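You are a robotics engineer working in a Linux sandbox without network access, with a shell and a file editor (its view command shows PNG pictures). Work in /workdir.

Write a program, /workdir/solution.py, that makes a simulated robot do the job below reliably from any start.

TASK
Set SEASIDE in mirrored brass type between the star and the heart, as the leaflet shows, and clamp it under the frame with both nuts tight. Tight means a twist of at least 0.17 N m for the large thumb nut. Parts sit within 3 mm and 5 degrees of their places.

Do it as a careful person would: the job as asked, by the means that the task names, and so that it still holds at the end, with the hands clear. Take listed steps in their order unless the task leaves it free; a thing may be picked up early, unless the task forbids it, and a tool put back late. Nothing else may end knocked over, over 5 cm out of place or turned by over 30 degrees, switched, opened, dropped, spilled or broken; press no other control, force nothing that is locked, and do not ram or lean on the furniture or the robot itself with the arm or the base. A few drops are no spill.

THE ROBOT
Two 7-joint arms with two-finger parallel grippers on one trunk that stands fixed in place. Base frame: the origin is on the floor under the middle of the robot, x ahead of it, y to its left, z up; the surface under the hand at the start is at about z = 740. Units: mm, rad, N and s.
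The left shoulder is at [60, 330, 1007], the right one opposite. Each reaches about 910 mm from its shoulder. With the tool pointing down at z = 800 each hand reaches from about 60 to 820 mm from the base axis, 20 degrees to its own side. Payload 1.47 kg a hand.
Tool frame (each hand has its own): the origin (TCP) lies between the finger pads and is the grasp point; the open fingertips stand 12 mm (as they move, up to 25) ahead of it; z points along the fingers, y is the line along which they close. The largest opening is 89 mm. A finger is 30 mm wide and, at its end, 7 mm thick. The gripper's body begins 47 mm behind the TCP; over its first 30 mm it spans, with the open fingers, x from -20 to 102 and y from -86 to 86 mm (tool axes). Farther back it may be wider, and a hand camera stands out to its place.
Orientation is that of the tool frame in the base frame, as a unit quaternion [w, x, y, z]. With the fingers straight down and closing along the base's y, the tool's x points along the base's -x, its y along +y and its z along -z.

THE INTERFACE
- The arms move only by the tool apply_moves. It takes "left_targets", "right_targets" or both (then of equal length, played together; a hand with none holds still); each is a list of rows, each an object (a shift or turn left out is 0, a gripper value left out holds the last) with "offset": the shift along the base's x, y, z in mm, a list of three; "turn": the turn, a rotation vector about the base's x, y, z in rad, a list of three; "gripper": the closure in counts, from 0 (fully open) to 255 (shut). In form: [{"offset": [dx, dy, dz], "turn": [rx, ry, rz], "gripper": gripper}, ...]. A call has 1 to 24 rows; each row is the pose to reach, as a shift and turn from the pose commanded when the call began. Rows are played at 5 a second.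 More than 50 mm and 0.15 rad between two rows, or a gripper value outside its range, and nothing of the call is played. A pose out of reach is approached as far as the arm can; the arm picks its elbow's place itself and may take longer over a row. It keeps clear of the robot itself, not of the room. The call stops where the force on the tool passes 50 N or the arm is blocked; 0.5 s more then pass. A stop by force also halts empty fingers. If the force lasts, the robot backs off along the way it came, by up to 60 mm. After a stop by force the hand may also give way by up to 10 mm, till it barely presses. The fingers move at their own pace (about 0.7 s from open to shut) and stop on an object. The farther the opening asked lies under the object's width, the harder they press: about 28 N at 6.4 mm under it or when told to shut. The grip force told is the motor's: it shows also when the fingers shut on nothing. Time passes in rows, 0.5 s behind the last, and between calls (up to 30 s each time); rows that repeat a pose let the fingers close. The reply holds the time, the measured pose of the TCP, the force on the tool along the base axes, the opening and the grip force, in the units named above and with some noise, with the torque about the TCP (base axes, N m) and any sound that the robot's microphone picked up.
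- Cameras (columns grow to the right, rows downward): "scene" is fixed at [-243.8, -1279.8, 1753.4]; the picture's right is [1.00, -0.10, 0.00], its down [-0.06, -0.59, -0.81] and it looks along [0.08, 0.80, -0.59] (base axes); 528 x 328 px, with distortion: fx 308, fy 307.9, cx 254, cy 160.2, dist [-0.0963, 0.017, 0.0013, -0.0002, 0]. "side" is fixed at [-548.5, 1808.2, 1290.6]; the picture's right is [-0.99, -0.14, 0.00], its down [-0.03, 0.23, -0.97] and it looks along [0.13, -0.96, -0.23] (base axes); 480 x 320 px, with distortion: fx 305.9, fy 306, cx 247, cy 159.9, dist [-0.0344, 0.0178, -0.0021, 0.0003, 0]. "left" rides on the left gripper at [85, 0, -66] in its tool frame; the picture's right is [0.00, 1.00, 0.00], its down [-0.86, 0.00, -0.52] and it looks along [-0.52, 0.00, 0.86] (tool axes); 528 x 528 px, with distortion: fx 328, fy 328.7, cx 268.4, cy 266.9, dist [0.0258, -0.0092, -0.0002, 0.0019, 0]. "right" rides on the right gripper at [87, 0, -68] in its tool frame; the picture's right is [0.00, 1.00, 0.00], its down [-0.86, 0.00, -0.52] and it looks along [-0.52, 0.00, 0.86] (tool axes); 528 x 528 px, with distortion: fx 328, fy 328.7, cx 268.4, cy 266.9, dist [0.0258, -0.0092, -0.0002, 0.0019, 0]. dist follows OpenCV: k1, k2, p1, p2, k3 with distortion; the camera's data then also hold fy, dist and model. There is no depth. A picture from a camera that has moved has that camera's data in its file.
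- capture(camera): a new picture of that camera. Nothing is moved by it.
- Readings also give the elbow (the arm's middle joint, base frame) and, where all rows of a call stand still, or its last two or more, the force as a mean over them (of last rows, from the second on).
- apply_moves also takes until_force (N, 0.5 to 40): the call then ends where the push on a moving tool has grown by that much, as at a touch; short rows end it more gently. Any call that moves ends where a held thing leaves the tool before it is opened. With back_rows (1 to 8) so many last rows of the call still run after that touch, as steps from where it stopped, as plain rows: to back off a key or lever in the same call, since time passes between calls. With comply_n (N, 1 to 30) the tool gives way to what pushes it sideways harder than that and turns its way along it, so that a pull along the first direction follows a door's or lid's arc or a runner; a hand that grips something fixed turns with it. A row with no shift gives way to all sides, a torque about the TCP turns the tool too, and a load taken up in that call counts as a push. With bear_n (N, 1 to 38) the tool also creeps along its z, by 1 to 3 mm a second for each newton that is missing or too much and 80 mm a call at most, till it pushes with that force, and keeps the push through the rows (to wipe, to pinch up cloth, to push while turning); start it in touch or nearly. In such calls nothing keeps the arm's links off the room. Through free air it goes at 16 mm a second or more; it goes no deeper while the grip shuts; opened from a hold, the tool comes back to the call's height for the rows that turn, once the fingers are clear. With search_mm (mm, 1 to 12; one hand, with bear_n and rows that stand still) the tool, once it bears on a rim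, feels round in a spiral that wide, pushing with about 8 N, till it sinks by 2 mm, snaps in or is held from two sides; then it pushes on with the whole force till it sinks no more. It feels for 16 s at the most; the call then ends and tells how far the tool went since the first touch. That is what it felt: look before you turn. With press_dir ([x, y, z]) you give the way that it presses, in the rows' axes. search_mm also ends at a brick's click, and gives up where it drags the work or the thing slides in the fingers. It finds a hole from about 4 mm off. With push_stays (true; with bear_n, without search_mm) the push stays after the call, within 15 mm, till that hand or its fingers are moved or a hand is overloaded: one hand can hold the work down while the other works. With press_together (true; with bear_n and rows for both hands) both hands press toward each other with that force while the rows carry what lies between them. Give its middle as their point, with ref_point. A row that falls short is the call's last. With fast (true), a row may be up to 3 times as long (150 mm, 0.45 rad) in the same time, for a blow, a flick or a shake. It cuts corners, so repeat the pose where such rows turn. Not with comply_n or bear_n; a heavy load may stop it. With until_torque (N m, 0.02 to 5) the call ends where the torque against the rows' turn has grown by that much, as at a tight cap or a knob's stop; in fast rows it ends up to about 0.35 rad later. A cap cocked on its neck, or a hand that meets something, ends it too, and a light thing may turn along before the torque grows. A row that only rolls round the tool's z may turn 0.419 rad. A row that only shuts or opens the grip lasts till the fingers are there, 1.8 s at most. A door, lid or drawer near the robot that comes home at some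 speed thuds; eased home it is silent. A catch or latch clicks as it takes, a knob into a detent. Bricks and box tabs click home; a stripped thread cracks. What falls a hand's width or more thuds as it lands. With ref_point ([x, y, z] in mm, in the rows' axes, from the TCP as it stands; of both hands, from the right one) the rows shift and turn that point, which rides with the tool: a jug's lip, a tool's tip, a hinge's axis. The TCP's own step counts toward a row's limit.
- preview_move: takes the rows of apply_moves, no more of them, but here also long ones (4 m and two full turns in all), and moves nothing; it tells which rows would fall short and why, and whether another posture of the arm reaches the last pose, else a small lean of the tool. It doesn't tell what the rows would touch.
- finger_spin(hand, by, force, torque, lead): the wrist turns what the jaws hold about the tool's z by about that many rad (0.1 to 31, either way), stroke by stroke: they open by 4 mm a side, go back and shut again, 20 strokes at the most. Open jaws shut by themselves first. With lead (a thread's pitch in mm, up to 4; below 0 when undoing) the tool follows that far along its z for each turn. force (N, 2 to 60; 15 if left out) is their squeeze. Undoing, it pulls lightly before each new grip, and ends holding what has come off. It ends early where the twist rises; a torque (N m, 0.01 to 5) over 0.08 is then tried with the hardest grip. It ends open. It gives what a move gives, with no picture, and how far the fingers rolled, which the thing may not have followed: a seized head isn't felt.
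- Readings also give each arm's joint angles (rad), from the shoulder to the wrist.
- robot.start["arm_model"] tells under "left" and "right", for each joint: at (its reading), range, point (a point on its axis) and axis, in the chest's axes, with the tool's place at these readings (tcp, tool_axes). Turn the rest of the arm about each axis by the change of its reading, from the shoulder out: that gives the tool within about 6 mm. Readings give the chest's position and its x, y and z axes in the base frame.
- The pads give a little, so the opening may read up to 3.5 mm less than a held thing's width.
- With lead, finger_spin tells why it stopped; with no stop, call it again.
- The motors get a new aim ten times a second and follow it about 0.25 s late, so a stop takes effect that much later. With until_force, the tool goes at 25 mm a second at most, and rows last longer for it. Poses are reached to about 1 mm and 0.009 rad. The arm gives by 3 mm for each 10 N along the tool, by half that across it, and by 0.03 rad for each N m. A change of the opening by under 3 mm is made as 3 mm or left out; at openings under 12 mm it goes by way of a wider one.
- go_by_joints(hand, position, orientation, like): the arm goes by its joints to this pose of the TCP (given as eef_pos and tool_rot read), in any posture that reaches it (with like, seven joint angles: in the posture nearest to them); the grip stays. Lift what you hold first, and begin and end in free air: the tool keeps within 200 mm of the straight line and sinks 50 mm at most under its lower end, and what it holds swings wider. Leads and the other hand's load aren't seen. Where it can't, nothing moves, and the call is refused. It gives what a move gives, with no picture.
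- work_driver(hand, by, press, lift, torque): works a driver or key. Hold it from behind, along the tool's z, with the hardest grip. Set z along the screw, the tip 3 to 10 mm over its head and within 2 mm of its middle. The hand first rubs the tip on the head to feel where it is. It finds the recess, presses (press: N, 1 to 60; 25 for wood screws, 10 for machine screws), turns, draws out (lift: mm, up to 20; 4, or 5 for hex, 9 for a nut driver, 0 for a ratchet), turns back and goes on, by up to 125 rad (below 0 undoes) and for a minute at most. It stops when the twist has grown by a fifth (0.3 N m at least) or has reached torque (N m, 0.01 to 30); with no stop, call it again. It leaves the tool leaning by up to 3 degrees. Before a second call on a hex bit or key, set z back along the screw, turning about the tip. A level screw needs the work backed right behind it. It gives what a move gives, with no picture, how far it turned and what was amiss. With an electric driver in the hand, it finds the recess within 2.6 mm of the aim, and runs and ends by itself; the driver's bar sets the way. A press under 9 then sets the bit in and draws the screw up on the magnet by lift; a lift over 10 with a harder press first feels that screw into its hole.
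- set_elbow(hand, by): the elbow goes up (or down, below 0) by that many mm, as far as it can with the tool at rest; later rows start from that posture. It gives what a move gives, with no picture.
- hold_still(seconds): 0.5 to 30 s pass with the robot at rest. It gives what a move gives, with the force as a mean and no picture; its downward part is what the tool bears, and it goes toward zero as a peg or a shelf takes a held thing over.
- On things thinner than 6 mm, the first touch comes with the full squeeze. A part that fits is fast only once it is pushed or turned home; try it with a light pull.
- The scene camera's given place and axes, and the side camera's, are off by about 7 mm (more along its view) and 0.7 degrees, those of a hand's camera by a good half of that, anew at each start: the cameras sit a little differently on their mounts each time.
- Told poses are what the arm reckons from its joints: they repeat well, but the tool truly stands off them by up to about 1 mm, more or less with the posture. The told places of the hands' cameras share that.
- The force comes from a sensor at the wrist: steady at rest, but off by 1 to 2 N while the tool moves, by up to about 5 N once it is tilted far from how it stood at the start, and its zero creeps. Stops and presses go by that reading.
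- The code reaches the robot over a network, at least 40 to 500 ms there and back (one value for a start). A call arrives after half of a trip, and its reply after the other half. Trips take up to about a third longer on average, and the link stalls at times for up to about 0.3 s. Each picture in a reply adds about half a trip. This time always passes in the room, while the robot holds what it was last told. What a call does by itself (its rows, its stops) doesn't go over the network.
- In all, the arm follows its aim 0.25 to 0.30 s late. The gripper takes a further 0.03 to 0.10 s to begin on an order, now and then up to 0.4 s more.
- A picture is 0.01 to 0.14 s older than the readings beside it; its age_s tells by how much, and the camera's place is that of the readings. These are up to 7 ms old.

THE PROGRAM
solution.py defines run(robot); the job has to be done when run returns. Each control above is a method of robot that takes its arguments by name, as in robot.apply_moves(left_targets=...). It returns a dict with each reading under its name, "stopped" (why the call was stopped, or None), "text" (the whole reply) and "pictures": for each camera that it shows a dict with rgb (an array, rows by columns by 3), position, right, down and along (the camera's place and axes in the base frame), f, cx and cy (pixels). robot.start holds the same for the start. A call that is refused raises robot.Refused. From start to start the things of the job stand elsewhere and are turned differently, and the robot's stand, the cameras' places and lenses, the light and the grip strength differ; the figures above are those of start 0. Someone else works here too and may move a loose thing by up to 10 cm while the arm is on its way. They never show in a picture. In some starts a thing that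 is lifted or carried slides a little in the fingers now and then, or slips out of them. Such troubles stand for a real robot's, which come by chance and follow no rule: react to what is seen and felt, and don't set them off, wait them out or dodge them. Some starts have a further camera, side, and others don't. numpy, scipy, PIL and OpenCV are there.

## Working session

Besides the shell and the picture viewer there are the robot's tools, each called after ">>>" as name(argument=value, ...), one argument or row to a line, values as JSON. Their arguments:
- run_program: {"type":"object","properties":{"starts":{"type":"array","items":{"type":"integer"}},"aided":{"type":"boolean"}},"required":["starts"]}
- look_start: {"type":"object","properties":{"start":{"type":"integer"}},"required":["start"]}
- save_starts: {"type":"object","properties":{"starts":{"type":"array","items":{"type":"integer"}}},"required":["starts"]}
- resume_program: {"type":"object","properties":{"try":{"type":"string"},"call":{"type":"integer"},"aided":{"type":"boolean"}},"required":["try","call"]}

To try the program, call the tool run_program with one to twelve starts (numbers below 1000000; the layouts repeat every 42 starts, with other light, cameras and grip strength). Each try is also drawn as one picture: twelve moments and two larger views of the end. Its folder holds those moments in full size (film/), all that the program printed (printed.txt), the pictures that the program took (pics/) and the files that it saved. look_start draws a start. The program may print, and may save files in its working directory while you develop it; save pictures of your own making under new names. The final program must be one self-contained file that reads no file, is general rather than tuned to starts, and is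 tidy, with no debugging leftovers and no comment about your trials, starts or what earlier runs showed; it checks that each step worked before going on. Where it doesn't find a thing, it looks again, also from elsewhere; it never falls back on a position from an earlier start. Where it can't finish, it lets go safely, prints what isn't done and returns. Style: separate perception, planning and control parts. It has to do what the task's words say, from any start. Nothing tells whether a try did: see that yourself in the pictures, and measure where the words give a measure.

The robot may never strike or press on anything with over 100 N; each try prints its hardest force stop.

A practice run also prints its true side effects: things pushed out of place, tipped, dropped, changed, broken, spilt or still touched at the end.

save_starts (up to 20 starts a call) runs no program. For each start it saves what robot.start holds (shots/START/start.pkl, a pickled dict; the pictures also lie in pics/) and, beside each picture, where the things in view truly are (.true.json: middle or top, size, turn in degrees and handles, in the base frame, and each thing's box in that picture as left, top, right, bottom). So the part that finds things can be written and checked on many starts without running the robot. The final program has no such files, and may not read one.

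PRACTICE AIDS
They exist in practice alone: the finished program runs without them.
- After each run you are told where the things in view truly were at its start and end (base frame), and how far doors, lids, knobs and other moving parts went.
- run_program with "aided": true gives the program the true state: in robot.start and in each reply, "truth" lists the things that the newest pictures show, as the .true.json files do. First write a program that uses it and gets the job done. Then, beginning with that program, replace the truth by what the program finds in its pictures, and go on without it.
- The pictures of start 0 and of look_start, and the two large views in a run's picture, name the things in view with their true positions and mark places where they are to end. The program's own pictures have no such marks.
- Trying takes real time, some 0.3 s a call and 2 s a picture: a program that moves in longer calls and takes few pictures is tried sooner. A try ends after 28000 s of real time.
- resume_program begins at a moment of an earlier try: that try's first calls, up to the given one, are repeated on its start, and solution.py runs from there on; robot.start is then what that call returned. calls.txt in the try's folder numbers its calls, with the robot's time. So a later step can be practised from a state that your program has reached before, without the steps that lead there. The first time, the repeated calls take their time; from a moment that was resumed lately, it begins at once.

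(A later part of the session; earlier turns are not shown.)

```bash
cd /workdir/dev/src; cat e_things.py f_bench.py
```

```text
# ======================================================================================
# Perception: holder, frame and nuts
# ======================================================================================

def within(points, length, width):
    return (np.abs(points[..., 0]) <= length / 2) & (np.abs(points[..., 1]) <= width / 2)


def find_bar(view, likeness, z, size, window):
    """The level pose at which a bar of this size best fills what is like it, and how well."""
    step = 2.5
    points, values, _ = top_view(view, likeness.astype(np.float32), z, step)
    best = (-1.0, None)
    for yaw in radians(np.arange(0, 180, 3)):
        local = placed(turn(z=-yaw), sheet(size[0] + 40, size[0] + 40, step))
        inside = within(local, *size) & ~within(local, *window)
        around = within(local, size[0] + 32, size[1] + 32) & ~within(local, size[0] + 10, size[1] + 10)
        kernel = (inside / inside.sum() - around / around.sum()).astype(np.float32) / 2
        _, score, _, (column, row) = cv2.minMaxLoc(
            cv2.filter2D(values, -1, kernel, borderType=cv2.BORDER_CONSTANT))
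        if score > best[0]:
            best = (score, level(*points[row, column], yaw))
    return best


def outline(view, pose, sides):
    """The edges that bound a part in this view.

    Each side is (axis, half length, profile); its profile lists corners as (offset, height).
    """
    camera = placed(inv(pose), view.pose[:3, 3])
    segments = []
    for axis, half, profile in sides:
        out, along = np.eye(3)[axis], np.eye(3)[1 - axis]
        for sign in (-1, 1):
            offset, z = max(profile, key=lambda c: (c[0] - sign * camera[axis]) / (camera[2] - c[1]))
            middle = sign * offset * out + (0, 0, z)
            segments.append((middle - half * along, middle + half * along, sign * out))
    edges = Edges.of(segments, 1.5)
    margins = [view.shows(placed(pose, edges.points + side * edges.lighter)) for side in (-1.5, 1.5)]
    return edges.only(margins[0] & margins[1])


def fit_part(view, image, pose, sides, spread, reach):
    """Refines a part's pose on its outline.  Gives the pose, and the edge points that were found."""
    for reaches in ((reach, reach / 2 + 1), (2.5, 2)):
        edges = outline(view, pose, sides)
        if len(edges.points) < 30:
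            return pose, 0.0, edges
        values, found = edges.fit(view, image, lambda v: inv(pose @ nudge(v * spread)) @ view.pose, 6, reaches)
        pose = pose @ nudge(values * spread)
    return pose, found.mean(), edges.only(found)


def ends_seen(edges):
    """How many of a bar's two ends are among these edge points."""
    across = np.abs(edges.lighter[:, 0]) > 0.5
    return sum(np.sum(across & (end * edges.points[:, 0] > 0)) >= 6 for end in (-1, 1))


# The holder's polished flanks mirror the table, so its grey ends at their upper edges.
HOLDER_SIDES = [(1, 119, [(26, POCKET_Z), (18, RIM_Z)]),
                (0, 16, [(126, POCKET_Z), (124, RIM_Z)])]
FRAME_SIDES = [(1, 118, [(22, 0), (22, FRAME_HEIGHT)]),
               (0, 16, [(125, 0), (125, FRAME_HEIGHT)]),
               (0, 7, [(-FRAME_WINDOW[0] / 2, 0), (-FRAME_WINDOW[0] / 2, FRAME_HEIGHT)])]


def greyness(view):
    """One on grey things, minus one on the wooden table and on brass."""
    return np.clip((view.camera.wood_warmth - 0.05 - view.warmth) / 0.025, -1, 1)


def is_brass(view):
    """Where the picture is yellower than wood.  Brass looks paler where it gleams."""
    excess = cv2.blur(view.yellowness, (3, 3)) - view.camera.wood_yellowness
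    return (excess > np.interp(view.rgb[..., 1], (160, 210), (0.07, 0.03))) & (view.grey > 30)


def floor_under(view, pose, radius):
    """The height of what a thing stands on, by the colour round it: a grey board or the table."""
    points = placed(at_height(pose, BOARD_Z), ring(radius, 1).points)
    grey = view.sample(greyness(view).astype(np.float32), points[None])[0] > 0
    return BOARD_Z if grey[view.shows(points)].sum() > 0.35 * view.shows(points).sum() else TABLE_Z


def moved_to_floor(view, pose, height, floor_z):
    """The pose, moved along the line of sight to its top till it stands on that floor."""
    eye, top = view.pose[:3, 3], placed(pose, (0, 0, height))
    return shift(*(top - eye) * (floor_z - pose[2, 3]) / (top[2] - eye[2])) @ pose


def standing_types(view):
    """The types that stand on a board or on the table."""
    types = []
    for found in find_types(view, BOARD_Z):
        floor_z = floor_under(view, found.pose, 23)
        types.append(fit_glyph(view, found.glyph, moved_to_floor(view, found.pose, TYPE_HEIGHT, floor_z)))
    return types


def fit_holder(view, pose, reach=6):
    """As fit_part.  The holder's place along its length stays as it is unless an end is seen."""
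    image = view.rgb[..., 0] - view.rgb[..., 2]
    fitted, share, edges = fit_part(view, image, pose, HOLDER_SIDES, (5, 5, 0, 0, 0, 0.03), reach)
    if not ends_seen(edges):
        fitted = fitted @ shift(x=(inv(fitted) @ pose)[0, 3])
    return fitted, share, edges


def find_holder(view):
    score, pose = find_bar(view, greyness(view), TABLE_Z + POCKET_Z, HOLDER_SIZE, window=(192, 30))
    if score < 0.72:
        return None
    pose, share, edges = fit_holder(view, pose @ shift(z=-POCKET_Z))
    return pose if share > 0.55 and ends_seen(edges) == 2 else None


def pocket_edges(view, holder, empty):
    """The pockets' rim near the camera, and where the empty pockets' dark walls meet their floors and tops."""
    eye = placed(inv(holder), view.pose[:3, 3])[0]
    half = len(ROW) * POCKET_PITCH / 2 - 2
    edges = Edges.of([((-half, side * 14.3, RIM_Z), (half, side * 14.3, RIM_Z), (0, side, 0)) for side in (-1, 1)], 2)
    for place in empty:
        for side in (-1, 1):
            for offset, z, lighter in ((9.4, POCKET_Z, -side), (10.15, RIM_Z - 0.3, side)):
                x = pocket(np.eye(4), place)[0, 3] + side * offset
                if side * (x - eye) > 3:
                    edges += Edges.of([((x, -10, z), (x, 10, z), (lighter, 0, 0))], 1)
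    return edges.only((np.abs(edges.points[:, 0] - eye) < 60) & view.shows(placed(holder, edges.points)))


def fit_pockets(view, holder, empty):
    """Refines the holder's pose on a close view of its pockets; None if they aren't there."""
    spread = np.array([2, 2, 0, 0, 0, 0.02])
    edges = pocket_edges(view, holder, empty)
    if len(edges.points) < 30:
        return None
    offsets = sorted(np.arange(-7, 7.1, 0.5), key=abs)
    has_walls = np.any(edges.lighter[:, 0])
    holder = max((holder @ shift(x, y) for x in (offsets if has_walls else [0]) for y in offsets),
                 key=lambda pose: edges.contrast(view, view.grey, inv(pose) @ view.pose))
    edges = pocket_edges(view, holder, empty)
    values, found = edges.fit(view, np.log(view.grey + 10),
                              lambda v: inv(holder @ nudge(v * spread)) @ view.pose, 6, (2, 1.5, 1.5))
    note('pockets', holder @ nudge(values * spread), found.mean())
    return holder @ nudge(values * spread) if found.mean() > 0.6 else None


def shows_label(view, holder):
    """Whether the red FRONT label is seen on this side of the holder."""
    flank = holder @ shift(0, -HOLDER_SIZE[1] / 2, POCKET_Z / 2) @ turn(x=pi / 2)
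    points = placed(flank, sheet(80, 30, 1.0))
    red, green, blue = np.moveaxis(view.sample(view.rgb, points), -1, 0)
    label = (red > 1.35 * green) & (red - green > 2 * (green - blue)) & view.shows(points)
    return label.sum() > 150 and placed(inv(flank), view.pose[:3, 3])[2] > 0


def fit_held_frame(view, pose, lengthwise=False):
    """As fit_part, for a close view.  Its place along its length needs a plain ground behind the window."""
    def clearest(sides, steps):
        edges = outline(view, pose, sides)
        return max((pose @ step for step in steps),
                   key=lambda pose: edges.contrast(view, view.grey, inv(pose) @ view.pose))

    pose = clearest(FRAME_SIDES[:1], [shift(z=z) for z in np.arange(-8, 8.1)])
    pose, share, edges = fit_part(view, view.grey, pose, FRAME_SIDES[:1], (0, 1, 5, 0.01, 0.04, 0.01), 12)
    if lengthwise and share:
        pose = clearest(FRAME_SIDES[2:], [shift(x) for x in np.arange(-10, 10.1, 0.25)])
        return fit_part(view, view.grey, pose, FRAME_SIDES, (3, 1, 1, 0.01, 0.01, 0.01), 5)
    return pose, share, edges


def frame_sits(view, seat):
    """Whether a close view shows the frame down at its seat, with both of its ends."""
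    frame, share, _ = fit_held_frame(view, seat)
    ends = placed(inv(seat) @ frame, [(-STUD_X, 0, 0), (STUD_X, 0, 0)])
    note('ends', ends, share)
    return share > 0.5 and ends[:, 2].max() < 7


def find_frame(view):
    """The frame, as well as its shadow lets it be made out.

    It is taken to lie level on its rests unless another pose, as after a fall, fits clearly better.
    """
    surround = cv2.morphologyEx(cv2.blur(view.grey, (5, 5)), cv2.MORPH_CLOSE, np.ones((121, 121), np.uint8))
    darkness = np.clip((0.55 - view.grey / (surround + 1)) / 0.1, -1, 1)
    score, pose = find_bar(view, darkness, BOARD_Z + 12, FRAME_SIZE, FRAME_WINDOW)
    if score < 0.5:
        return None
    image = np.log(view.grey + 5)
    fallen = flat = fit_part(view, image, pose @ shift(z=-FRAME_HEIGHT), FRAME_SIDES, (5, 5, 2, 0, 0, 0.03), 6)
    for _ in range(2):
        fallen = fit_part(view, image, fallen[0], FRAME_SIDES, (5, 5, 5, 0.05, 0.1, 0.05), 4)
    pose, share, edges = fallen if fallen[1] > max(0.9, flat[1] + 0.12) and ends_seen(fallen[2]) == 2 else flat
    whole = view.shows(placed(pose, box(FRAME_SIZE[0] + 12, FRAME_SIZE[1], 0, FRAME_HEIGHT))).all()
    note('frame', pose, score, flat[1], fallen[1], ends_seen(edges), whole)
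    return pose if whole and score + share > 1.2 and ends_seen(edges) == 2 else None


def ring(radius, lighter):
    angle = np.linspace(0, 2 * pi, 36, endpoint=False)
    out = np.c_[np.cos(angle), np.sin(angle), np.zeros(36)]
    return Edges(radius * out, out[:, [1, 0, 2]] * (-1, 1, 0), lighter * out)


def fit_nut(view, pose, spread=(2, 2, 0)):
    """Refines a nut's place on its bore and the rim of its top; None if they aren't there."""
    top = pose @ shift(z=NUT_HEIGHT)
    colour = np.median(view.sample(view.rgb, placed(top, ring(8, 1).points)[None])[0], 0)
    unlike = np.minimum(norm(view.rgb - colour, axis=-1), 0.45 * norm(colour)).astype(np.float32)
    edges = ring(NUT_BORE / 2, -1) + ring(NUT_WIDTH / 2, 1)
    reach = 1.5 / view.pixel_size(top[:3, 3]) + 1
    values, found = edges.fit(view, unlike, lambda v: inv(top @ shift(*v * spread)) @ view.pose, 3, (reach, 2, 2))
    return pose @ shift(*values * spread) if found.mean() > 0.55 else None


def has_flat_top(view, nut):
    """Whether the nut's top is plain.  One that stands on its head shows the shaded side of its shank."""
    rings = np.array([ring(radius, 1).points for radius in np.arange(5.5, 10.1, 0.5)])
    face = view.sample(view.rgb[..., 1], placed(nut @ shift(z=NUT_HEIGHT), rings)) + 1
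    return np.percentile(face.min(0) / np.median(face, 0), 15) > 0.87


def shows_nut(view, pose):
    """Whether the bright top of a nut is seen at about this pose on the dark frame."""
    face = placed(pose @ shift(z=NUT_HEIGHT), ring(8, 1).points)
    return np.mean(view.sample(view.rgb[..., 0], face[None]) > 120) > 0.8


def nut_rise(view, pose):
    """How far above this pose a nut stands, by where a slanting view shows its dark bore."""
    def darkness(rise):
        bore, face = (view.sample(view.grey, placed(pose @ shift(z=NUT_HEIGHT + rise), ring(radius, 1).points)[None])
                      for radius in (NUT_BORE / 2 - 0.7, NUT_BORE / 2 + 0.7))
        return face.mean() - bore.mean()
    return max(np.arange(-3, 9, 0.25), key=darkness)


def find_nuts(view, floor_z):
    """The nuts that stand at this height: brass discs with a dark bore."""
    step = 1.0
    points, red, shown = top_view(view, view.rgb[..., 0], floor_z + NUT_HEIGHT, step)
    radius = norm(sheet(24, 24, step), axis=-1)

    def mean_over(image, chosen):
        return cv2.filter2D(image.astype(np.float32), -1, (chosen / chosen.sum()).astype(np.float32))

    face = (radius > 4.5) & (radius < 10.5)
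    gleams = view.rgb[..., 1] > 200
    brass = view.sample(np.float32(is_brass(view) | gleams), points) > 0.5
    level_red = mean_over(red, face) + 1
    unevenness = np.sqrt(np.maximum(mean_over(red ** 2, face) - (level_red - 1) ** 2, 0)) / level_red
    score = (1 - mean_over(red, radius < 2.1) / level_red - 2 * unevenness) * (mean_over(brass & shown, face) > 0.9)
    peaks = (score > 0.12) & (score == cv2.dilate(score, np.ones((21, 21), np.uint8)))
    nuts = [fit_nut(view, shift(*point) @ shift(z=-NUT_HEIGHT)) for point in points[peaks]]
    return [nut for nut in nuts if nut is not None and has_flat_top(view, nut)]


def standing_nuts(view):
    """The nuts that stand on a board or on the table."""
    return [moved_to_floor(view, nut, NUT_HEIGHT, floor_under(view, nut, 22)) for nut in find_nuts(view, BOARD_Z)]


def find_strays(view, known, z):
    """The places, at this height, of patches of brass of a part's size outside the known pieces."""
    unknown = is_brass(view) & ~cv2.dilate(np.uint8(view.silhouette(known)), np.ones((7, 7))).astype(bool)
    points, patches, shown = top_view(view, np.float32(unknown), z, 1.0)
    patches = cv2.morphologyEx(np.uint8(patches > 0.5), cv2.MORPH_CLOSE, np.ones((5, 5)))
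    count, labels = cv2.connectedComponents(cv2.morphologyEx(patches, cv2.MORPH_OPEN, np.ones((5, 5))))
    plain = cv2.erode(np.uint8(shown & (view.pixel_size(points) < 1.25)), np.ones((7, 7))) > 0
    places = []
    for patch in (labels == label for label in range(1, count)):
        _, sides, _ = cv2.minAreaRect(np.float32(points[patch][:, :2]))
        if patch.sum() > 130 and max(sides) < min(42, 3 * min(sides)) and plain[patch].all():
            places.append(points[patch].mean(0))
    return places


def fit_resting(views, shape, point):
    """How a part rests on the table near this point: the level pose under it, and its tilt toward that pose's x."""
    darks = [view.grey < 0.3 * np.median(view.grey[:300]) for view in views]
    solids = [is_brass(view) | dark for view, dark in zip(views, darks)]
    weights = [view.clear * np.where(view.rgb[..., 1] > 238, 0.2, 1) for view in views]     # a gleam tells little

    def misfit(rest, under):
        pose = under @ shape.resting(*rest)
        count = 0
        for view, solid, dark, weight in zip(views, solids, darks, weights):
            wrong = 2 * (view.silhouette([placed(pose, piece) for piece in shape.pieces]) ^ solid).view(np.uint8)
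            if shape.dark_face is not None:
                faces_camera = placed(inv(pose), view.pose[:3, 3])[2] > shape.dark_face[0, 2]
                wrong += view.silhouette([placed(pose, shape.dark_face)] * int(faces_camera)) ^ dark
            count += np.vdot(wrong, weight)
        return count

    def refined(rest, under):
        for step in (3, 3, 1.5, 1.5, 0.7, 0.7):
            for move in np.diag([step, step, 0, 0.05 * step])[[0, 1, 3]]:
                under = min((under @ level(*sign * move) for sign in (0, -1, 1)), key=lambda u: misfit(rest, u))
        return rest, under

    turns = [level(*point[:2], TABLE_Z, yaw) for yaw in radians(np.arange(0, 360, 20))]
    fits = [refined(rest, under) for rest in shape.rests for under in sorted(turns, key=lambda u: misfit(rest, u))[:3]]
    (tilt, _), under = min(fits, key=lambda fit: misfit(*fit))
    note('resting', np.degrees(tilt), under, [int(misfit(*fit) - misfit((tilt, _), under)) for fit in fits])
    return under, tilt


# ======================================================================================
# Perception: what is known of the table
# ======================================================================================

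def types_in_pockets(view, holder, slack):
    """For each place seen to hold its type the right way round, how far that is from the pocket's middle."""
    offsets = {}
    for found in find_types(view, holder[2, 3] + POCKET_Z):
        period = pi if found.glyph in HALF_TURN_GLYPHS else 2 * pi
        for place, glyph in enumerate(ROW):
            offset = inv(pocket(holder, place)) @ found.pose
            if glyph == found.glyph and norm(offset[:2, 3]) < slack and abs(wrap(yaw_of(offset), period)) < radians(5):
                offsets[place] = offset[:2, 3]
    return offsets


def align_to_row(view, holder, offsets):
    """The holder's pose as its types tell it.  Those seen from straight above count most."""
    places = np.array(list(offsets))
    along, across = np.array(list(offsets.values())).T
    points = np.array([pocket(np.eye(4), place)[:3, 3] for place in places])
    sizes = view.pixel_size(placed(holder, points + (0, 0, TYPE_HEIGHT)))
    weights = (sizes.min() / sizes) ** 2
    slope = 0.0
    if np.ptp(places) >= 4:
        slope = np.polyfit(points[:, 0], across, 1, w=weights)[0]
    return holder @ level(np.average(along, weights=weights ** 6),
                          np.average(across - slope * points[:, 0], weights=weights), 0, slope)


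class Bench:
    """The places of the parts, as last seen."""

    def __init__(self):
        self.holder = None
        self.frame = None
        self.types = []     # the loose ones
        self.nuts = []
        self.filled = 0     # how many types are set
        self.framed = False
        self.screwed = set()    # the ends of the holder that have their nut
        self.failed_grips = []
        self.area = None    # least and greatest x and y of the part of the table that the job takes up

    def loose_parts(self):
        return [*self.nuts, *(t.pose for t in self.types)]

    def note_area(self):
        places = np.array([(WORK_X - 80, 0), *(pose[:2, 3] for pose in [self.frame, *self.loose_parts()])])
        self.area = places.min(0), places.max(0)

    def in_area(self, point, margin):
        low, high = self.area
        return np.all((point[:2] > low - margin) & (point[:2] < high + margin))

    def on_holder(self, pose):
        return self.holder is not None and within(placed(inv(self.holder), pose[:3, 3]), *np.add(HOLDER_SIZE, 10))

    def is_loose(self, view, pose, height):
        """Whether a part, seen as if it stood at this pose, can't just as well stand on the holder."""
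        raised = moved_to_floor(view, pose, height, TABLE_Z + NUT_SEAT_Z)
        return not self.on_holder(pose) and not self.on_holder(raised)

    @staticmethod
    def is_stale(view, pose, seen):
        """Whether this view shows a place well enough to replace what was known of it."""
        points = placed(pose, sheet(36, 36, 18) + (0, 0, TYPE_FACE_Z))
        plain = view.shows(points).all() and view.pixel_size(pose[:3, 3]) < 1.0
        return plain or any(apart(pose, other) < 15 for other in seen)

    def note_types(self, view):
        seen = [t for t in standing_types(view) if self.is_loose(view, t.pose, TYPE_HEIGHT)]
        self.types = seen + [t for t in self.types if not self.is_stale(view, t.pose, [s.pose for s in seen])]

    def note_nuts(self, view):
        seen = [nut for nut in standing_nuts(view) if self.is_loose(view, nut, NUT_HEIGHT)]
        self.nuts = seen + [nut for nut in self.nuts if not self.is_stale(view, nut, seen)]

    def note_row(self, view, filled):
        """Refines the holder's pose, taking it to hold that many types.

        Gives the places whose types are seen to sit right, or None if the holder isn't where it was.
        """
        empty = range(filled, len(ROW))
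        holder = fit_pockets(view, self.holder, empty) if empty else self.holder
        if holder is None:
            return None
        offsets = types_in_pockets(view, holder, 3 if empty else 8)
        note('row', *(f'{place}:{x:.1f},{y:.1f}' for place, (x, y) in offsets.items()))
        if not empty:
            middle = np.median(list(offsets.values()) or [(0, 0)], 0)
            offsets = {place: offset for place, offset in offsets.items() if norm(offset - middle) < 2.2}
            if not offsets:
                return None
            holder = align_to_row(view, holder, offsets)
        self.holder = holder
        return set(offsets)

    def forget(self, pose):
        self.types = [t for t in self.types if apart(t.pose, pose) > 1]
        self.nuts = [nut for nut in self.nuts if apart(nut, pose) > 1]

    def brass_parts(self):
        """Each as its pose and its shape."""
        return [*((t.pose, TYPE_SHAPE) for t in self.types),
                *((nut, NUT_SHAPE) for nut in self.nuts),
                *((pocket(self.holder, place), TYPE_SHAPE) for place in range(self.filled)),
                *((self.holder @ shift(end * STUD_X, 0, NUT_SEAT_Z + rise), NUT_SHAPE)
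                  for end in self.screwed for rise in (0, THREAD_TURNS * THREAD_PITCH))]

    def strays(self, view):
        """The places of brass parts that neither stand free nor sit where they belong."""
        known = [placed(pose, piece) for pose, shape in self.brass_parts() for piece in shape.pieces]
        low, high = (find_strays(view, known, TABLE_Z + z) for z in (15, STUD_Z))
        places = [p for p in high if self.on_holder(shift(*p))]
        places += [p for p in low if self.in_area(p, 100) and all(norm(p[:2] - q[:2]) > 35 for q in places)]
        note('strays', places)
        return places

    def obstacles(self):
        """Each as its pose and its length, width and height."""
        pieces = [(pose, piece) for pose, shape in self.brass_parts() for piece in shape.pieces]
        pieces += [(self.holder, box(*HOLDER_SIZE, 0, POCKET_Z)), (self.holder, box(*RIM_SIZE, 0, RIM_Z))]
        pieces += [(self.holder @ shift(end * STUD_X), cylinder(NUT_BORE, 0, STUD_Z)) for end in (-1, 1)]
        if self.framed:
            pieces.append((self.holder, box(*FRAME_SIZE, 0, NUT_SEAT_Z)))
        return [(pose, piece.max(0) * (2, 2, 1)) for pose, piece in pieces]
```

```bash
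cd /workdir/dev/src; cat g_planning.py h_control.py
```

```text
# ======================================================================================
# Planning
# ======================================================================================

SAFE_Z = 857.0          # TCP height from which the empty hand may travel by its joints
CARRY_Z = 790.0         # height of the underside of a carried part
LONGEST_STRETCH = 643.0     # from shoulder to wrist
LOOK_RAY = np.array([-np.sin(0.15), 0, np.cos(0.15)])   # tool axes; clear of the fingers
FINGER_WIDTH = 32.0
FINGER_THICKNESS = 9.0
HAND_CORNERS = [(104, -30, -47), (104, 30, -47), (115, 0, -67), (0, -86, -47), (0, 86, -47)]


class Kinematics:
    """Tells whether, and with which joint angles, an arm reaches a pose with its elbow up."""

    def __init__(self, start, side):
        model = start['arm_model'][side]
        chest = np.array(start['chest position'])
        self.sign = 1 if side == 'left' else -1
        self.rest = np.array(model['at'])
        self.limits = np.array(model['range']).T + [[0.08], [-0.08]]
        self.points = np.array(model['point']) + chest
        self.axes = np.array(model['axis']) / norm(model['axis'], axis=1, keepdims=True)
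        self.tool = shift(*(model['tcp'] + chest))
        self.tool[:3, :3] = Rotation.from_matrix(np.array(model['tool_axes']).T).as_matrix()
        self.shoulder = self.points[1]

    def bearing(self, pose):
        return np.arctan2(*(pose[:3, 3] - self.shoulder)[1::-1])

    def roll(self, pose):
        """About the angle of the last joint."""
        return wrap(self.sign * (yaw_of(pose @ DOWN) - self.bearing(pose)) - pi)

    def rolled(self, pose, roll):
        """A downward tool at the place of this pose, with the last joint at about that angle."""
        return shift(*pose[:3, 3]) @ attitude(self.bearing(pose) + self.sign * (roll + pi))

    def forward(self, angles):
        moved, points, axes = np.eye(4), [], []
        for point, axis, angle in zip(self.points, self.axes, angles - self.rest):
            points.append(placed(moved, point))
            axes.append(moved[:3, :3] @ axis)
            moved = moved @ shift(*point) @ turn(*axis * angle) @ shift(*-point)
        return moved @ self.tool, np.array(points), np.array(axes)

    def solve(self, pose):
        """Joint angles for this pose, or None."""
        angles = np.array([-self.sign * self.bearing(pose), 0.3, 0, 1.3, 0, 1.0, self.roll(pose)])
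        for _ in range(40):
            reached, points, axes = self.forward(angles)
            error = np.r_[pose[:3, 3] - reached[:3, 3], 300 * turn_between(reached, pose)]
            if norm(error) < 0.5:
                in_range = np.all((angles > self.limits[0]) & (angles < self.limits[1]))
                return angles if in_range and norm(points[5] - self.shoulder) < LONGEST_STRETCH else None
            jacobian = np.vstack([np.cross(axes, reached[:3, 3] - points).T, 300 * axes.T])
            jacobian[:, 2] = 0
            step = jacobian.T @ np.linalg.solve(jacobian @ jacobian.T + 25 * np.eye(6), error)
            angles = angles + step / max(1, np.abs(step).max() / 0.3)
        return None

    def reaches(self, *poses):
        return all(self.solve(pose) is not None for pose in poses)

    def slides(self, start, goal):
        """Whether the wrist stays within its range on a straight way without a turn."""
        rolls = self.roll(start), self.roll(goal)
        return np.abs(rolls).max() < self.limits[1, -1] - 0.1 and np.ptp(rolls) < pi

    def swing(self, start, goal):
        """The turn about the vertical from start to goal that keeps the wrist within its range."""
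        direct = wrap(yaw_of(goal) - yaw_of(start))
        if abs(direct) < 0.1:
            return direct
        return self.sign * (self.roll(goal) - self.roll(start)) + self.bearing(goal) - self.bearing(start)


def straight_path(start, goal, swing, step, angle_step):
    """Evenly spaced poses that lead from start to goal, turning by swing about the vertical."""
    way = goal[:3, 3] - start[:3, 3]
    tilt = turn_between(start, turn(z=-swing) @ goal)
    count = int(max(norm(way) / step, (abs(swing) + norm(tilt)) / angle_step)) + 1
    path = []
    for share in np.arange(1, count + 1) / count:
        pose = turn(z=share * swing) @ turn(*share * tilt) @ start
        pose[:3, 3] = start[:3, 3] + share * way
        path.append(pose)
    return path


def attitude(yaw, lean=0.0):
    """A downward tool, turned about the vertical and leant about the line its fingers close along."""
    return turn(z=yaw) @ turn(y=lean) @ DOWN


def looking_at(point, tool, camera):
    """The tool, shifted at its height till its camera looks nearly straight down on the point."""
    eye = placed(tool, camera.mount[:3, 3])
    ray = tool[:3, :3] @ LOOK_RAY
    seen = eye + ray * (point[2] - eye[2]) / ray[2]
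    return shift(*(point - seen)) @ tool


def grip_pose(x, tip_z, yaw, lean, width):
    """A grip in the part's frame, by the place of the middle of the fingertips and their lowest corner."""
    lowest = FINGER_WIDTH / 2 * abs(np.sin(lean))
    return shift(x, 0, tip_z + lowest) @ attitude(yaw, lean) @ shift(z=-fingertip(width))


def clearance(points, obstacles):
    """Least horizontal distance of the points from those obstacles that reach up to them."""
    least, lowest = np.inf, points[:, 2].min()
    for pose, size in obstacles:
        if pose[2, 3] + size[2] > lowest - 1.2:
            outside = np.abs((points - pose[:3, 3]) @ pose[:3, :2]) - size[:2] / 2
            least = min(least, norm(np.maximum(outside, 0), axis=-1).min())
    return least


def finger_room(grip, obstacles):
    """How far from the obstacles the fingers stay while they come down and shut."""
    tip = fingertip(grip.width)
    across = np.linspace(grip.width / 2, grip.opening / 2 + FINGER_THICKNESS, 6)
    x, y, z = np.meshgrid(np.linspace(-0.5, 0.5, 11) * FINGER_WIDTH, np.r_[-across, across], (tip, tip - 15))
    return clearance(placed(grip.tool, np.c_[x.ravel(), y.ravel(), z.ravel()]), obstacles)


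def overhang(tool, back):
    """How far the hand's body passes a wall that rises from x = back and leans away like the leaflet."""
    corners = placed(tool, HAND_CORNERS)
    return max(0.0, np.max(corners[:, 0] - back - 0.5 * (corners[:, 2] - TABLE_Z)))


@dataclass
class Grip:
    """A way to take a part."""
    part: np.ndarray        # where the part is
    hold: np.ndarray        # the tool in the part's frame
    width: float
    opening: float
    cost: float
    leeway: float = 2.5         # how far short of their height the fingers may meet the floor
    excess: float = 2.5         # how much wider the part may turn out to be
    goal: np.ndarray = None     # where the part is to go

    @property
    def tool(self):
        return self.part @ self.hold

    @property
    def hover(self):
        return at_height(self.tool, SAFE_Z)


def best_grip(grips, arm, bench, goals):
    """The cheapest grip that has room and is within reach, also at one of the part's goals; or None."""
    kinematics = arm.kinematics
    obstacles = bench.obstacles()
    rated = []
    for grip in grips:
        room = finger_room(grip, [other for other in obstacles if 1e-6 < apart(other[0], grip.part) < 200])
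        if room < 1.5:
            continue
        detour = min(2.0, 0.05 * apart(arm.aim, grip.tool)) + min(2.0, norm(turn_between(arm.aim, grip.tool)))
        failures = sum(are_near(grip.tool, tool, 6, 0.1) for tool in bench.failed_grips)
        cost = grip.cost + 2 * max(0, 6 - room) + overhang(grip.tool, bench.area[1][0] + 55) + detour + 20 * failures
        rated += [(cost + 2 * abs(kinematics.swing(grip.tool, goal @ grip.hold)), replace(grip, goal=goal))
                  for goal in goals]
    for cost, grip in sorted(rated, key=lambda pair: pair[0]):
        if kinematics.reaches(grip.hover, grip.tool, grip.goal @ grip.hold):
            return replace(grip, cost=cost)
    return None


def setting_grips(found):
    """Grips that set a type beside its neighbour: the fingers stand out toward the empty pockets."""
    flips = (0, pi) if found.glyph in HALF_TURN_GLYPHS else (0,)
    return [Grip(found.pose @ turn(z=flip), grip_pose(7 + 0.2 * abs(lean), 10, yaw, radians(lean), TYPE_BODY),
                 TYPE_BODY, opening, 2 * abs(lean) + 30 - opening)
            for flip in flips for yaw in (0, pi) for lean in (0, -4, 4, -8, 8) for opening in (30, 25)]


def fetching_grips(found):
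    """Grips that only bring a type to where it is easier to take."""
    return [Grip(found.pose, turn(z=yaw) @ grip_pose(x, 9, 0, radians(lean), TYPE_BODY),
                 TYPE_BODY, opening, abs(lean) + abs(x) + 30 - opening)
            for yaw in np.arange(4) * pi / 2 for x in (0, -8, 8, -14, 14)
            for lean in (0, -7, 7, -14, 14, -21, 21, -28, 28) for opening in (30, 24)]


def holder_grips(holder):
    return [Grip(holder, grip_pose(x, 3.5, yaw, radians(lean), HOLDER_SIZE[1]), HOLDER_SIZE[1], 72,
                 2 * abs(lean) + 0.3 * abs(x))
            for yaw in (0, pi) for x in (0, -25, 25, -50, 50, -75, 75) for lean in (0, -7, 7, -14, 14)]


def frame_grips(frame):
    """Grips a little off the frame's middle, so that the camera sees an end of its window."""
    width = FRAME_SIZE[1]
    return [Grip(frame @ turn(z=flip), grip_pose(-x, tip_z, 0, radians(lean), width), width, opening,
                 3 * abs(lean) + 0.3 * abs(x - 15) + 5 * (tip_z + 5) + 0.5 * (74 - opening), leeway=4 - tip_z)
            for flip in (0, pi) for x in (15, 28, 41) for tip_z in (-5, 1)
            for lean in (0, -5, 5, -10, 10) for opening in (74, 60)]


# A nut is held by the top of its head alone, so that the turning fingers pass over the types.
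NUT_HOLD = grip_pose(0, NUT_HEIGHT - 7, 0, 0, NUT_WIDTH)
NUT_OPENING = 37


def nut_grips(nut):
    return [Grip(nut @ turn(z=yaw), NUT_HOLD, NUT_WIDTH, NUT_OPENING, 0)
            for yaw in radians(np.arange(0, 360, 30))]


def grabbing_grips(point, floor_z):
    """Grips on a part that lies there in any way, as low as the things under it allow."""
    heights = [floor_z, *(TABLE_Z + z - 1.5 for z in (POCKET_Z, RIM_Z, NUT_SEAT_Z, POCKET_Z + TYPE_HEIGHT, STUD_Z))]
    return [Grip(level(*point[:2], z, yaw), grip_pose(x, 3, 0, radians(lean), 16), 16, opening,
                 2 * (z - floor_z) + abs(x) + abs(lean) + 0.5 * (50 - opening), leeway=12, excess=22)
            for z in heights for yaw in radians(np.arange(0, 360, 30))
            for x, lean in ((0, 0), (-9, 0), (9, 0), (-15, 0), (15, 0), (0, -18)) for opening in (50, 40)]


STEEPEST_LEAN = radians(75)


def righting_grips(under, tilt, shape):
    """Grips that have the camera on the side of a lying part's top, so that the hand can lean far over."""
    x = 7 if tilt > radians(150) else 12.5
    return [Grip(under @ turn(z=yaw), grip_pose(x, 2, pi, 0, shape.width), shape.width, shape.width + 16,
                 100 * abs(yaw), excess=9) for yaw in (0, -0.12, 0.12, -0.24, 0.24)]


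def likeliest_offset(misses, play):
    """Where to try next for a hole with this much play, after these tries have missed it."""
    spots = play * sheet(10, 10, 0.33).reshape(-1, 3)
    chance = (1 + (norm(spots, axis=1) / play) ** 2) ** -2
    for miss in misses:
        chance[np.abs(spots - miss)[:, :2].max(1) < play] *= 0.1
    goes_in = np.abs(spots[:, None] - spots).max(-1) < 0.8 * play
    return spots[np.argmax(goes_in @ chance)]


def free_spot(bench, arm):
    """A place on the bare table, on the arm's side of the holder, to put a small part down.

    It is turned so that the hand has room and reach to lean toward its -x.
    """
    sign = arm.kinematics.sign
    spots = [level(WORK_X - 50, sign * y, TABLE_Z, sign * radians(-120)) for y in (195, 255, 315)]

    def room(spot):
        under_hand = placed(spot, sheet(180, 60, 10).reshape(-1, 3) - (60, 0, 0))
        return min(20, clearance(under_hand, bench.obstacles()))

    return max(spots, key=room)


# ======================================================================================
# Control
# ======================================================================================

class Setback(Exception):
    """A step went wrong; another attempt may put it right."""


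class Arm:
    """One arm with its gripper and its camera."""

    def __init__(self, robot, side):
        self.robot = robot
        self.side = side
        self.reply = robot.start
        self.kinematics = Kinematics(robot.start, side)
        self.camera = Camera(robot.start['pictures'][side], self.pose)
        self.aim = self.pose    # the commanded pose, from which rows are counted
        self.load = None        # the grip by which a part is being carried
        self.focus = self.pose  # where the hand last held a part, or was about to

    @property
    def pose(self):
        w, x, y, z = self.reply[f'{self.side}_tool_rot']
        pose = shift(*self.reply[f'{self.side}_eef_pos'])
        pose[:3, :3] = Rotation.from_quat([x, y, z, w]).as_matrix()
        return pose

    @property
    def opening(self):
        return self.reply[f'{self.side}_gripper_width']

    def call(self, control, **arguments):
        """Runs a control of the robot and gives the reason why it stopped, if any."""
        try:
            self.reply = getattr(self.robot, control)(**arguments)
        except self.robot.Refused as refusal:
            raise Setback(f'{control} was refused: {refusal}') from refusal
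        if self.load:
            self.focus = self.pose
            if self.opening < self.load.width / 2:
                self.load, self.aim = None, self.pose
                raise Setback(f'a part slipped out of the {self.side} hand')
        return self.reply['stopped']

    def rows(self, rows, **options):
        return self.call('apply_moves', **{f'{self.side}_targets': rows}, **options)

    def look(self):
        self.call('hold_still', seconds=0.5)
        picture = self.robot.capture(camera=self.side)['pictures'][self.side]
        return View(picture, self.camera, self.pose, self.opening)

    def open(self, opening):
        self.load = None
        if abs(opening - self.opening) > 1:
            self.rows([{'gripper': int(np.clip(round((89.2 - opening) / 0.3525), 0, 255))}])

    def shut_on(self, width, excess=2.5):
        self.focus = self.pose
        self.rows([{'gripper': 255}])
        if not -4 < self.opening - width < excess:
            raise Setback(f'the {self.side} hand missed its grip')

    def play(self, path, **options):
        """Goes through these poses and gives the reason why it stopped early, if it did."""
        for first in range(0, len(path), 20):
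            part = path[first:first + 20]
            stopped = self.rows([{'offset': (pose[:3, 3] - self.aim[:3, 3]).tolist(),
                                  'turn': turn_between(self.aim, pose).tolist()} for pose in part], **options)
            if stopped:
                self.aim = self.pose
                return stopped
            self.aim = part[-1]
        return None

    def move(self, goal, step=35.0, angle_step=0.14):
        """Goes straight to the goal, with or without a load."""
        swing = self.kinematics.swing(self.aim, goal)
        stopped = self.play(straight_path(self.aim, goal, swing, step, angle_step))
        if stopped or norm(self.pose[:3, 3] - goal[:3, 3]) > 8:
            self.aim = self.pose
            raise Setback(f'the {self.side} hand fell short: {stopped or "out of reach"}')

    def rise(self, z):
        if self.aim[2, 3] < z - 1:
            self.move(at_height(self.aim, z), step=20)

    def reachable(self, poses):
        for pose in poses:
            if self.kinematics.reaches(pose):
                return pose
        raise Setback(f'a place is out of reach of the {self.side} hand')

    def travel(self, goal):
        """Takes the empty hand to a goal at or over the safe height."""
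        angles = self.kinematics.solve(goal)
        if angles is None:
            raise Setback(f'a pose is out of reach of the {self.side} hand')
        self.rise(SAFE_Z)
        x, y, z, w = Rotation.from_matrix(goal[:3, :3]).as_quat().tolist()
        stopped = self.call('go_by_joints', hand=self.side, position=goal[:3, 3].tolist(),
                            orientation=[w, x, y, z], like=angles.tolist())
        self.aim = self.pose if stopped else goal
        if stopped:
            raise Setback(f'the {self.side} hand was stopped: {stopped}')

    def lower(self, z, force, slow=10.0, beyond=0.0):
        """Goes straight down to this height or that far beyond, slowly at the end, or till it meets the force.

        Returns how far above the height it ended.
        """
        start = self.aim
        heights = np.r_[np.arange(z + slow, start[2, 3] - 1, 5.0)[::-1],
                        np.arange(z - beyond, min(z + slow, start[2, 3]) - 0.5, 2.0)[::-1]]
        if self.play([at_height(start, height) for height in heights], until_force=force):
            if apart(self.aim, start) < 2:
                self.aim = at_height(start, self.aim[2, 3])
        return self.pose[2, 3] - z

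    def take(self, grip):
        """Comes down on a part and grips it.  Gives the tool's pose in the part's frame."""
        self.open(grip.opening)
        self.move(grip.hover)
        short = self.lower(grip.tool[2, 3], force=5, slow=grip.leeway + 2)
        if short > grip.leeway:
            raise Setback('the fingers met something on the way down')
        if short > 1.5:
            self.move(shift(z=1.5) @ self.aim)
        self.shut_on(grip.width, grip.excess)
        self.load = grip
        x, _, z = (inv(grip.part) @ self.pose - grip.hold)[:3, 3]
        return shift(x, 0, z) @ grip.hold

    def put_down(self, tool):
        """Carries the load till the tool is at this pose, lets go and rises."""
        self.rise(max(CARRY_Z + self.load.hold[2, 3], tool[2, 3] + 10))
        self.move(at_height(tool, self.aim[2, 3]))
        self.lower(tool[2, 3], force=4, beyond=2)
        self.open(self.load.opening)
        self.rise(SAFE_Z)

    def let_go(self):
        """Puts back what the hand still carries, and takes the hand up."""
        if self.load:
            self.put_down(self.load.tool)
        elif self.aim[2, 3] < SAFE_Z - 1:
            self.open(min(OPEN, self.opening + 8))
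            self.rise(SAFE_Z)

    def insert(self, seat, slack, play, force=5, slow=10.0):
        """Takes the held part over its place and down, and tells whether it came within slack of the seat.

        Where it meets the rim, it is lifted and tried a little to the side.
        """
        self.move(at_height(seat, self.aim[2, 3]))
        misses = []
        while self.lower(seat[2, 3], force, slow, beyond=2) > slack:
            note('miss', self.pose[2, 3] - seat[2, 3], inv(seat) @ self.pose)
            misses.append((inv(seat) @ self.pose)[:3, 3])
            if len(misses) > 14:
                return False
            z = self.pose[2, 3] + 3
            self.play([at_height(self.aim, z), at_height(seat @ shift(*likeliest_offset(misses, play)), z)])
        note('insert', len(misses), self.pose[2, 3] - seat[2, 3], inv(seat) @ self.pose)
        return True

    def twist(self, angle, step, sink=0.0, **options):
        """Turns the downward tool clockwise on the spot.  Tells whether it was stopped."""
        start = self.aim
        goal = shift(z=-sink) @ start @ turn(z=angle)
        stopped = self.play(straight_path(start, goal, -angle, 50, step), **options)
        if stopped:
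            self.aim = shift(*start[:2, 3], self.aim[2, 3]) @ attitude(yaw_of(self.aim @ DOWN))
        return bool(stopped)

    def roll_to(self, roll, z):
        self.twist(self.kinematics.sign * (self.kinematics.roll(self.aim) - roll), 0.4, self.aim[2, 3] - z)

    def stroke(self, *twist, **options):
        """Grips the nut between the fingers, twists and lets go.  Tells whether the twist was stopped."""
        self.shut_on(NUT_WIDTH)
        stopped = self.twist(*twist, **options)
        self.open(NUT_OPENING)
        return stopped
```

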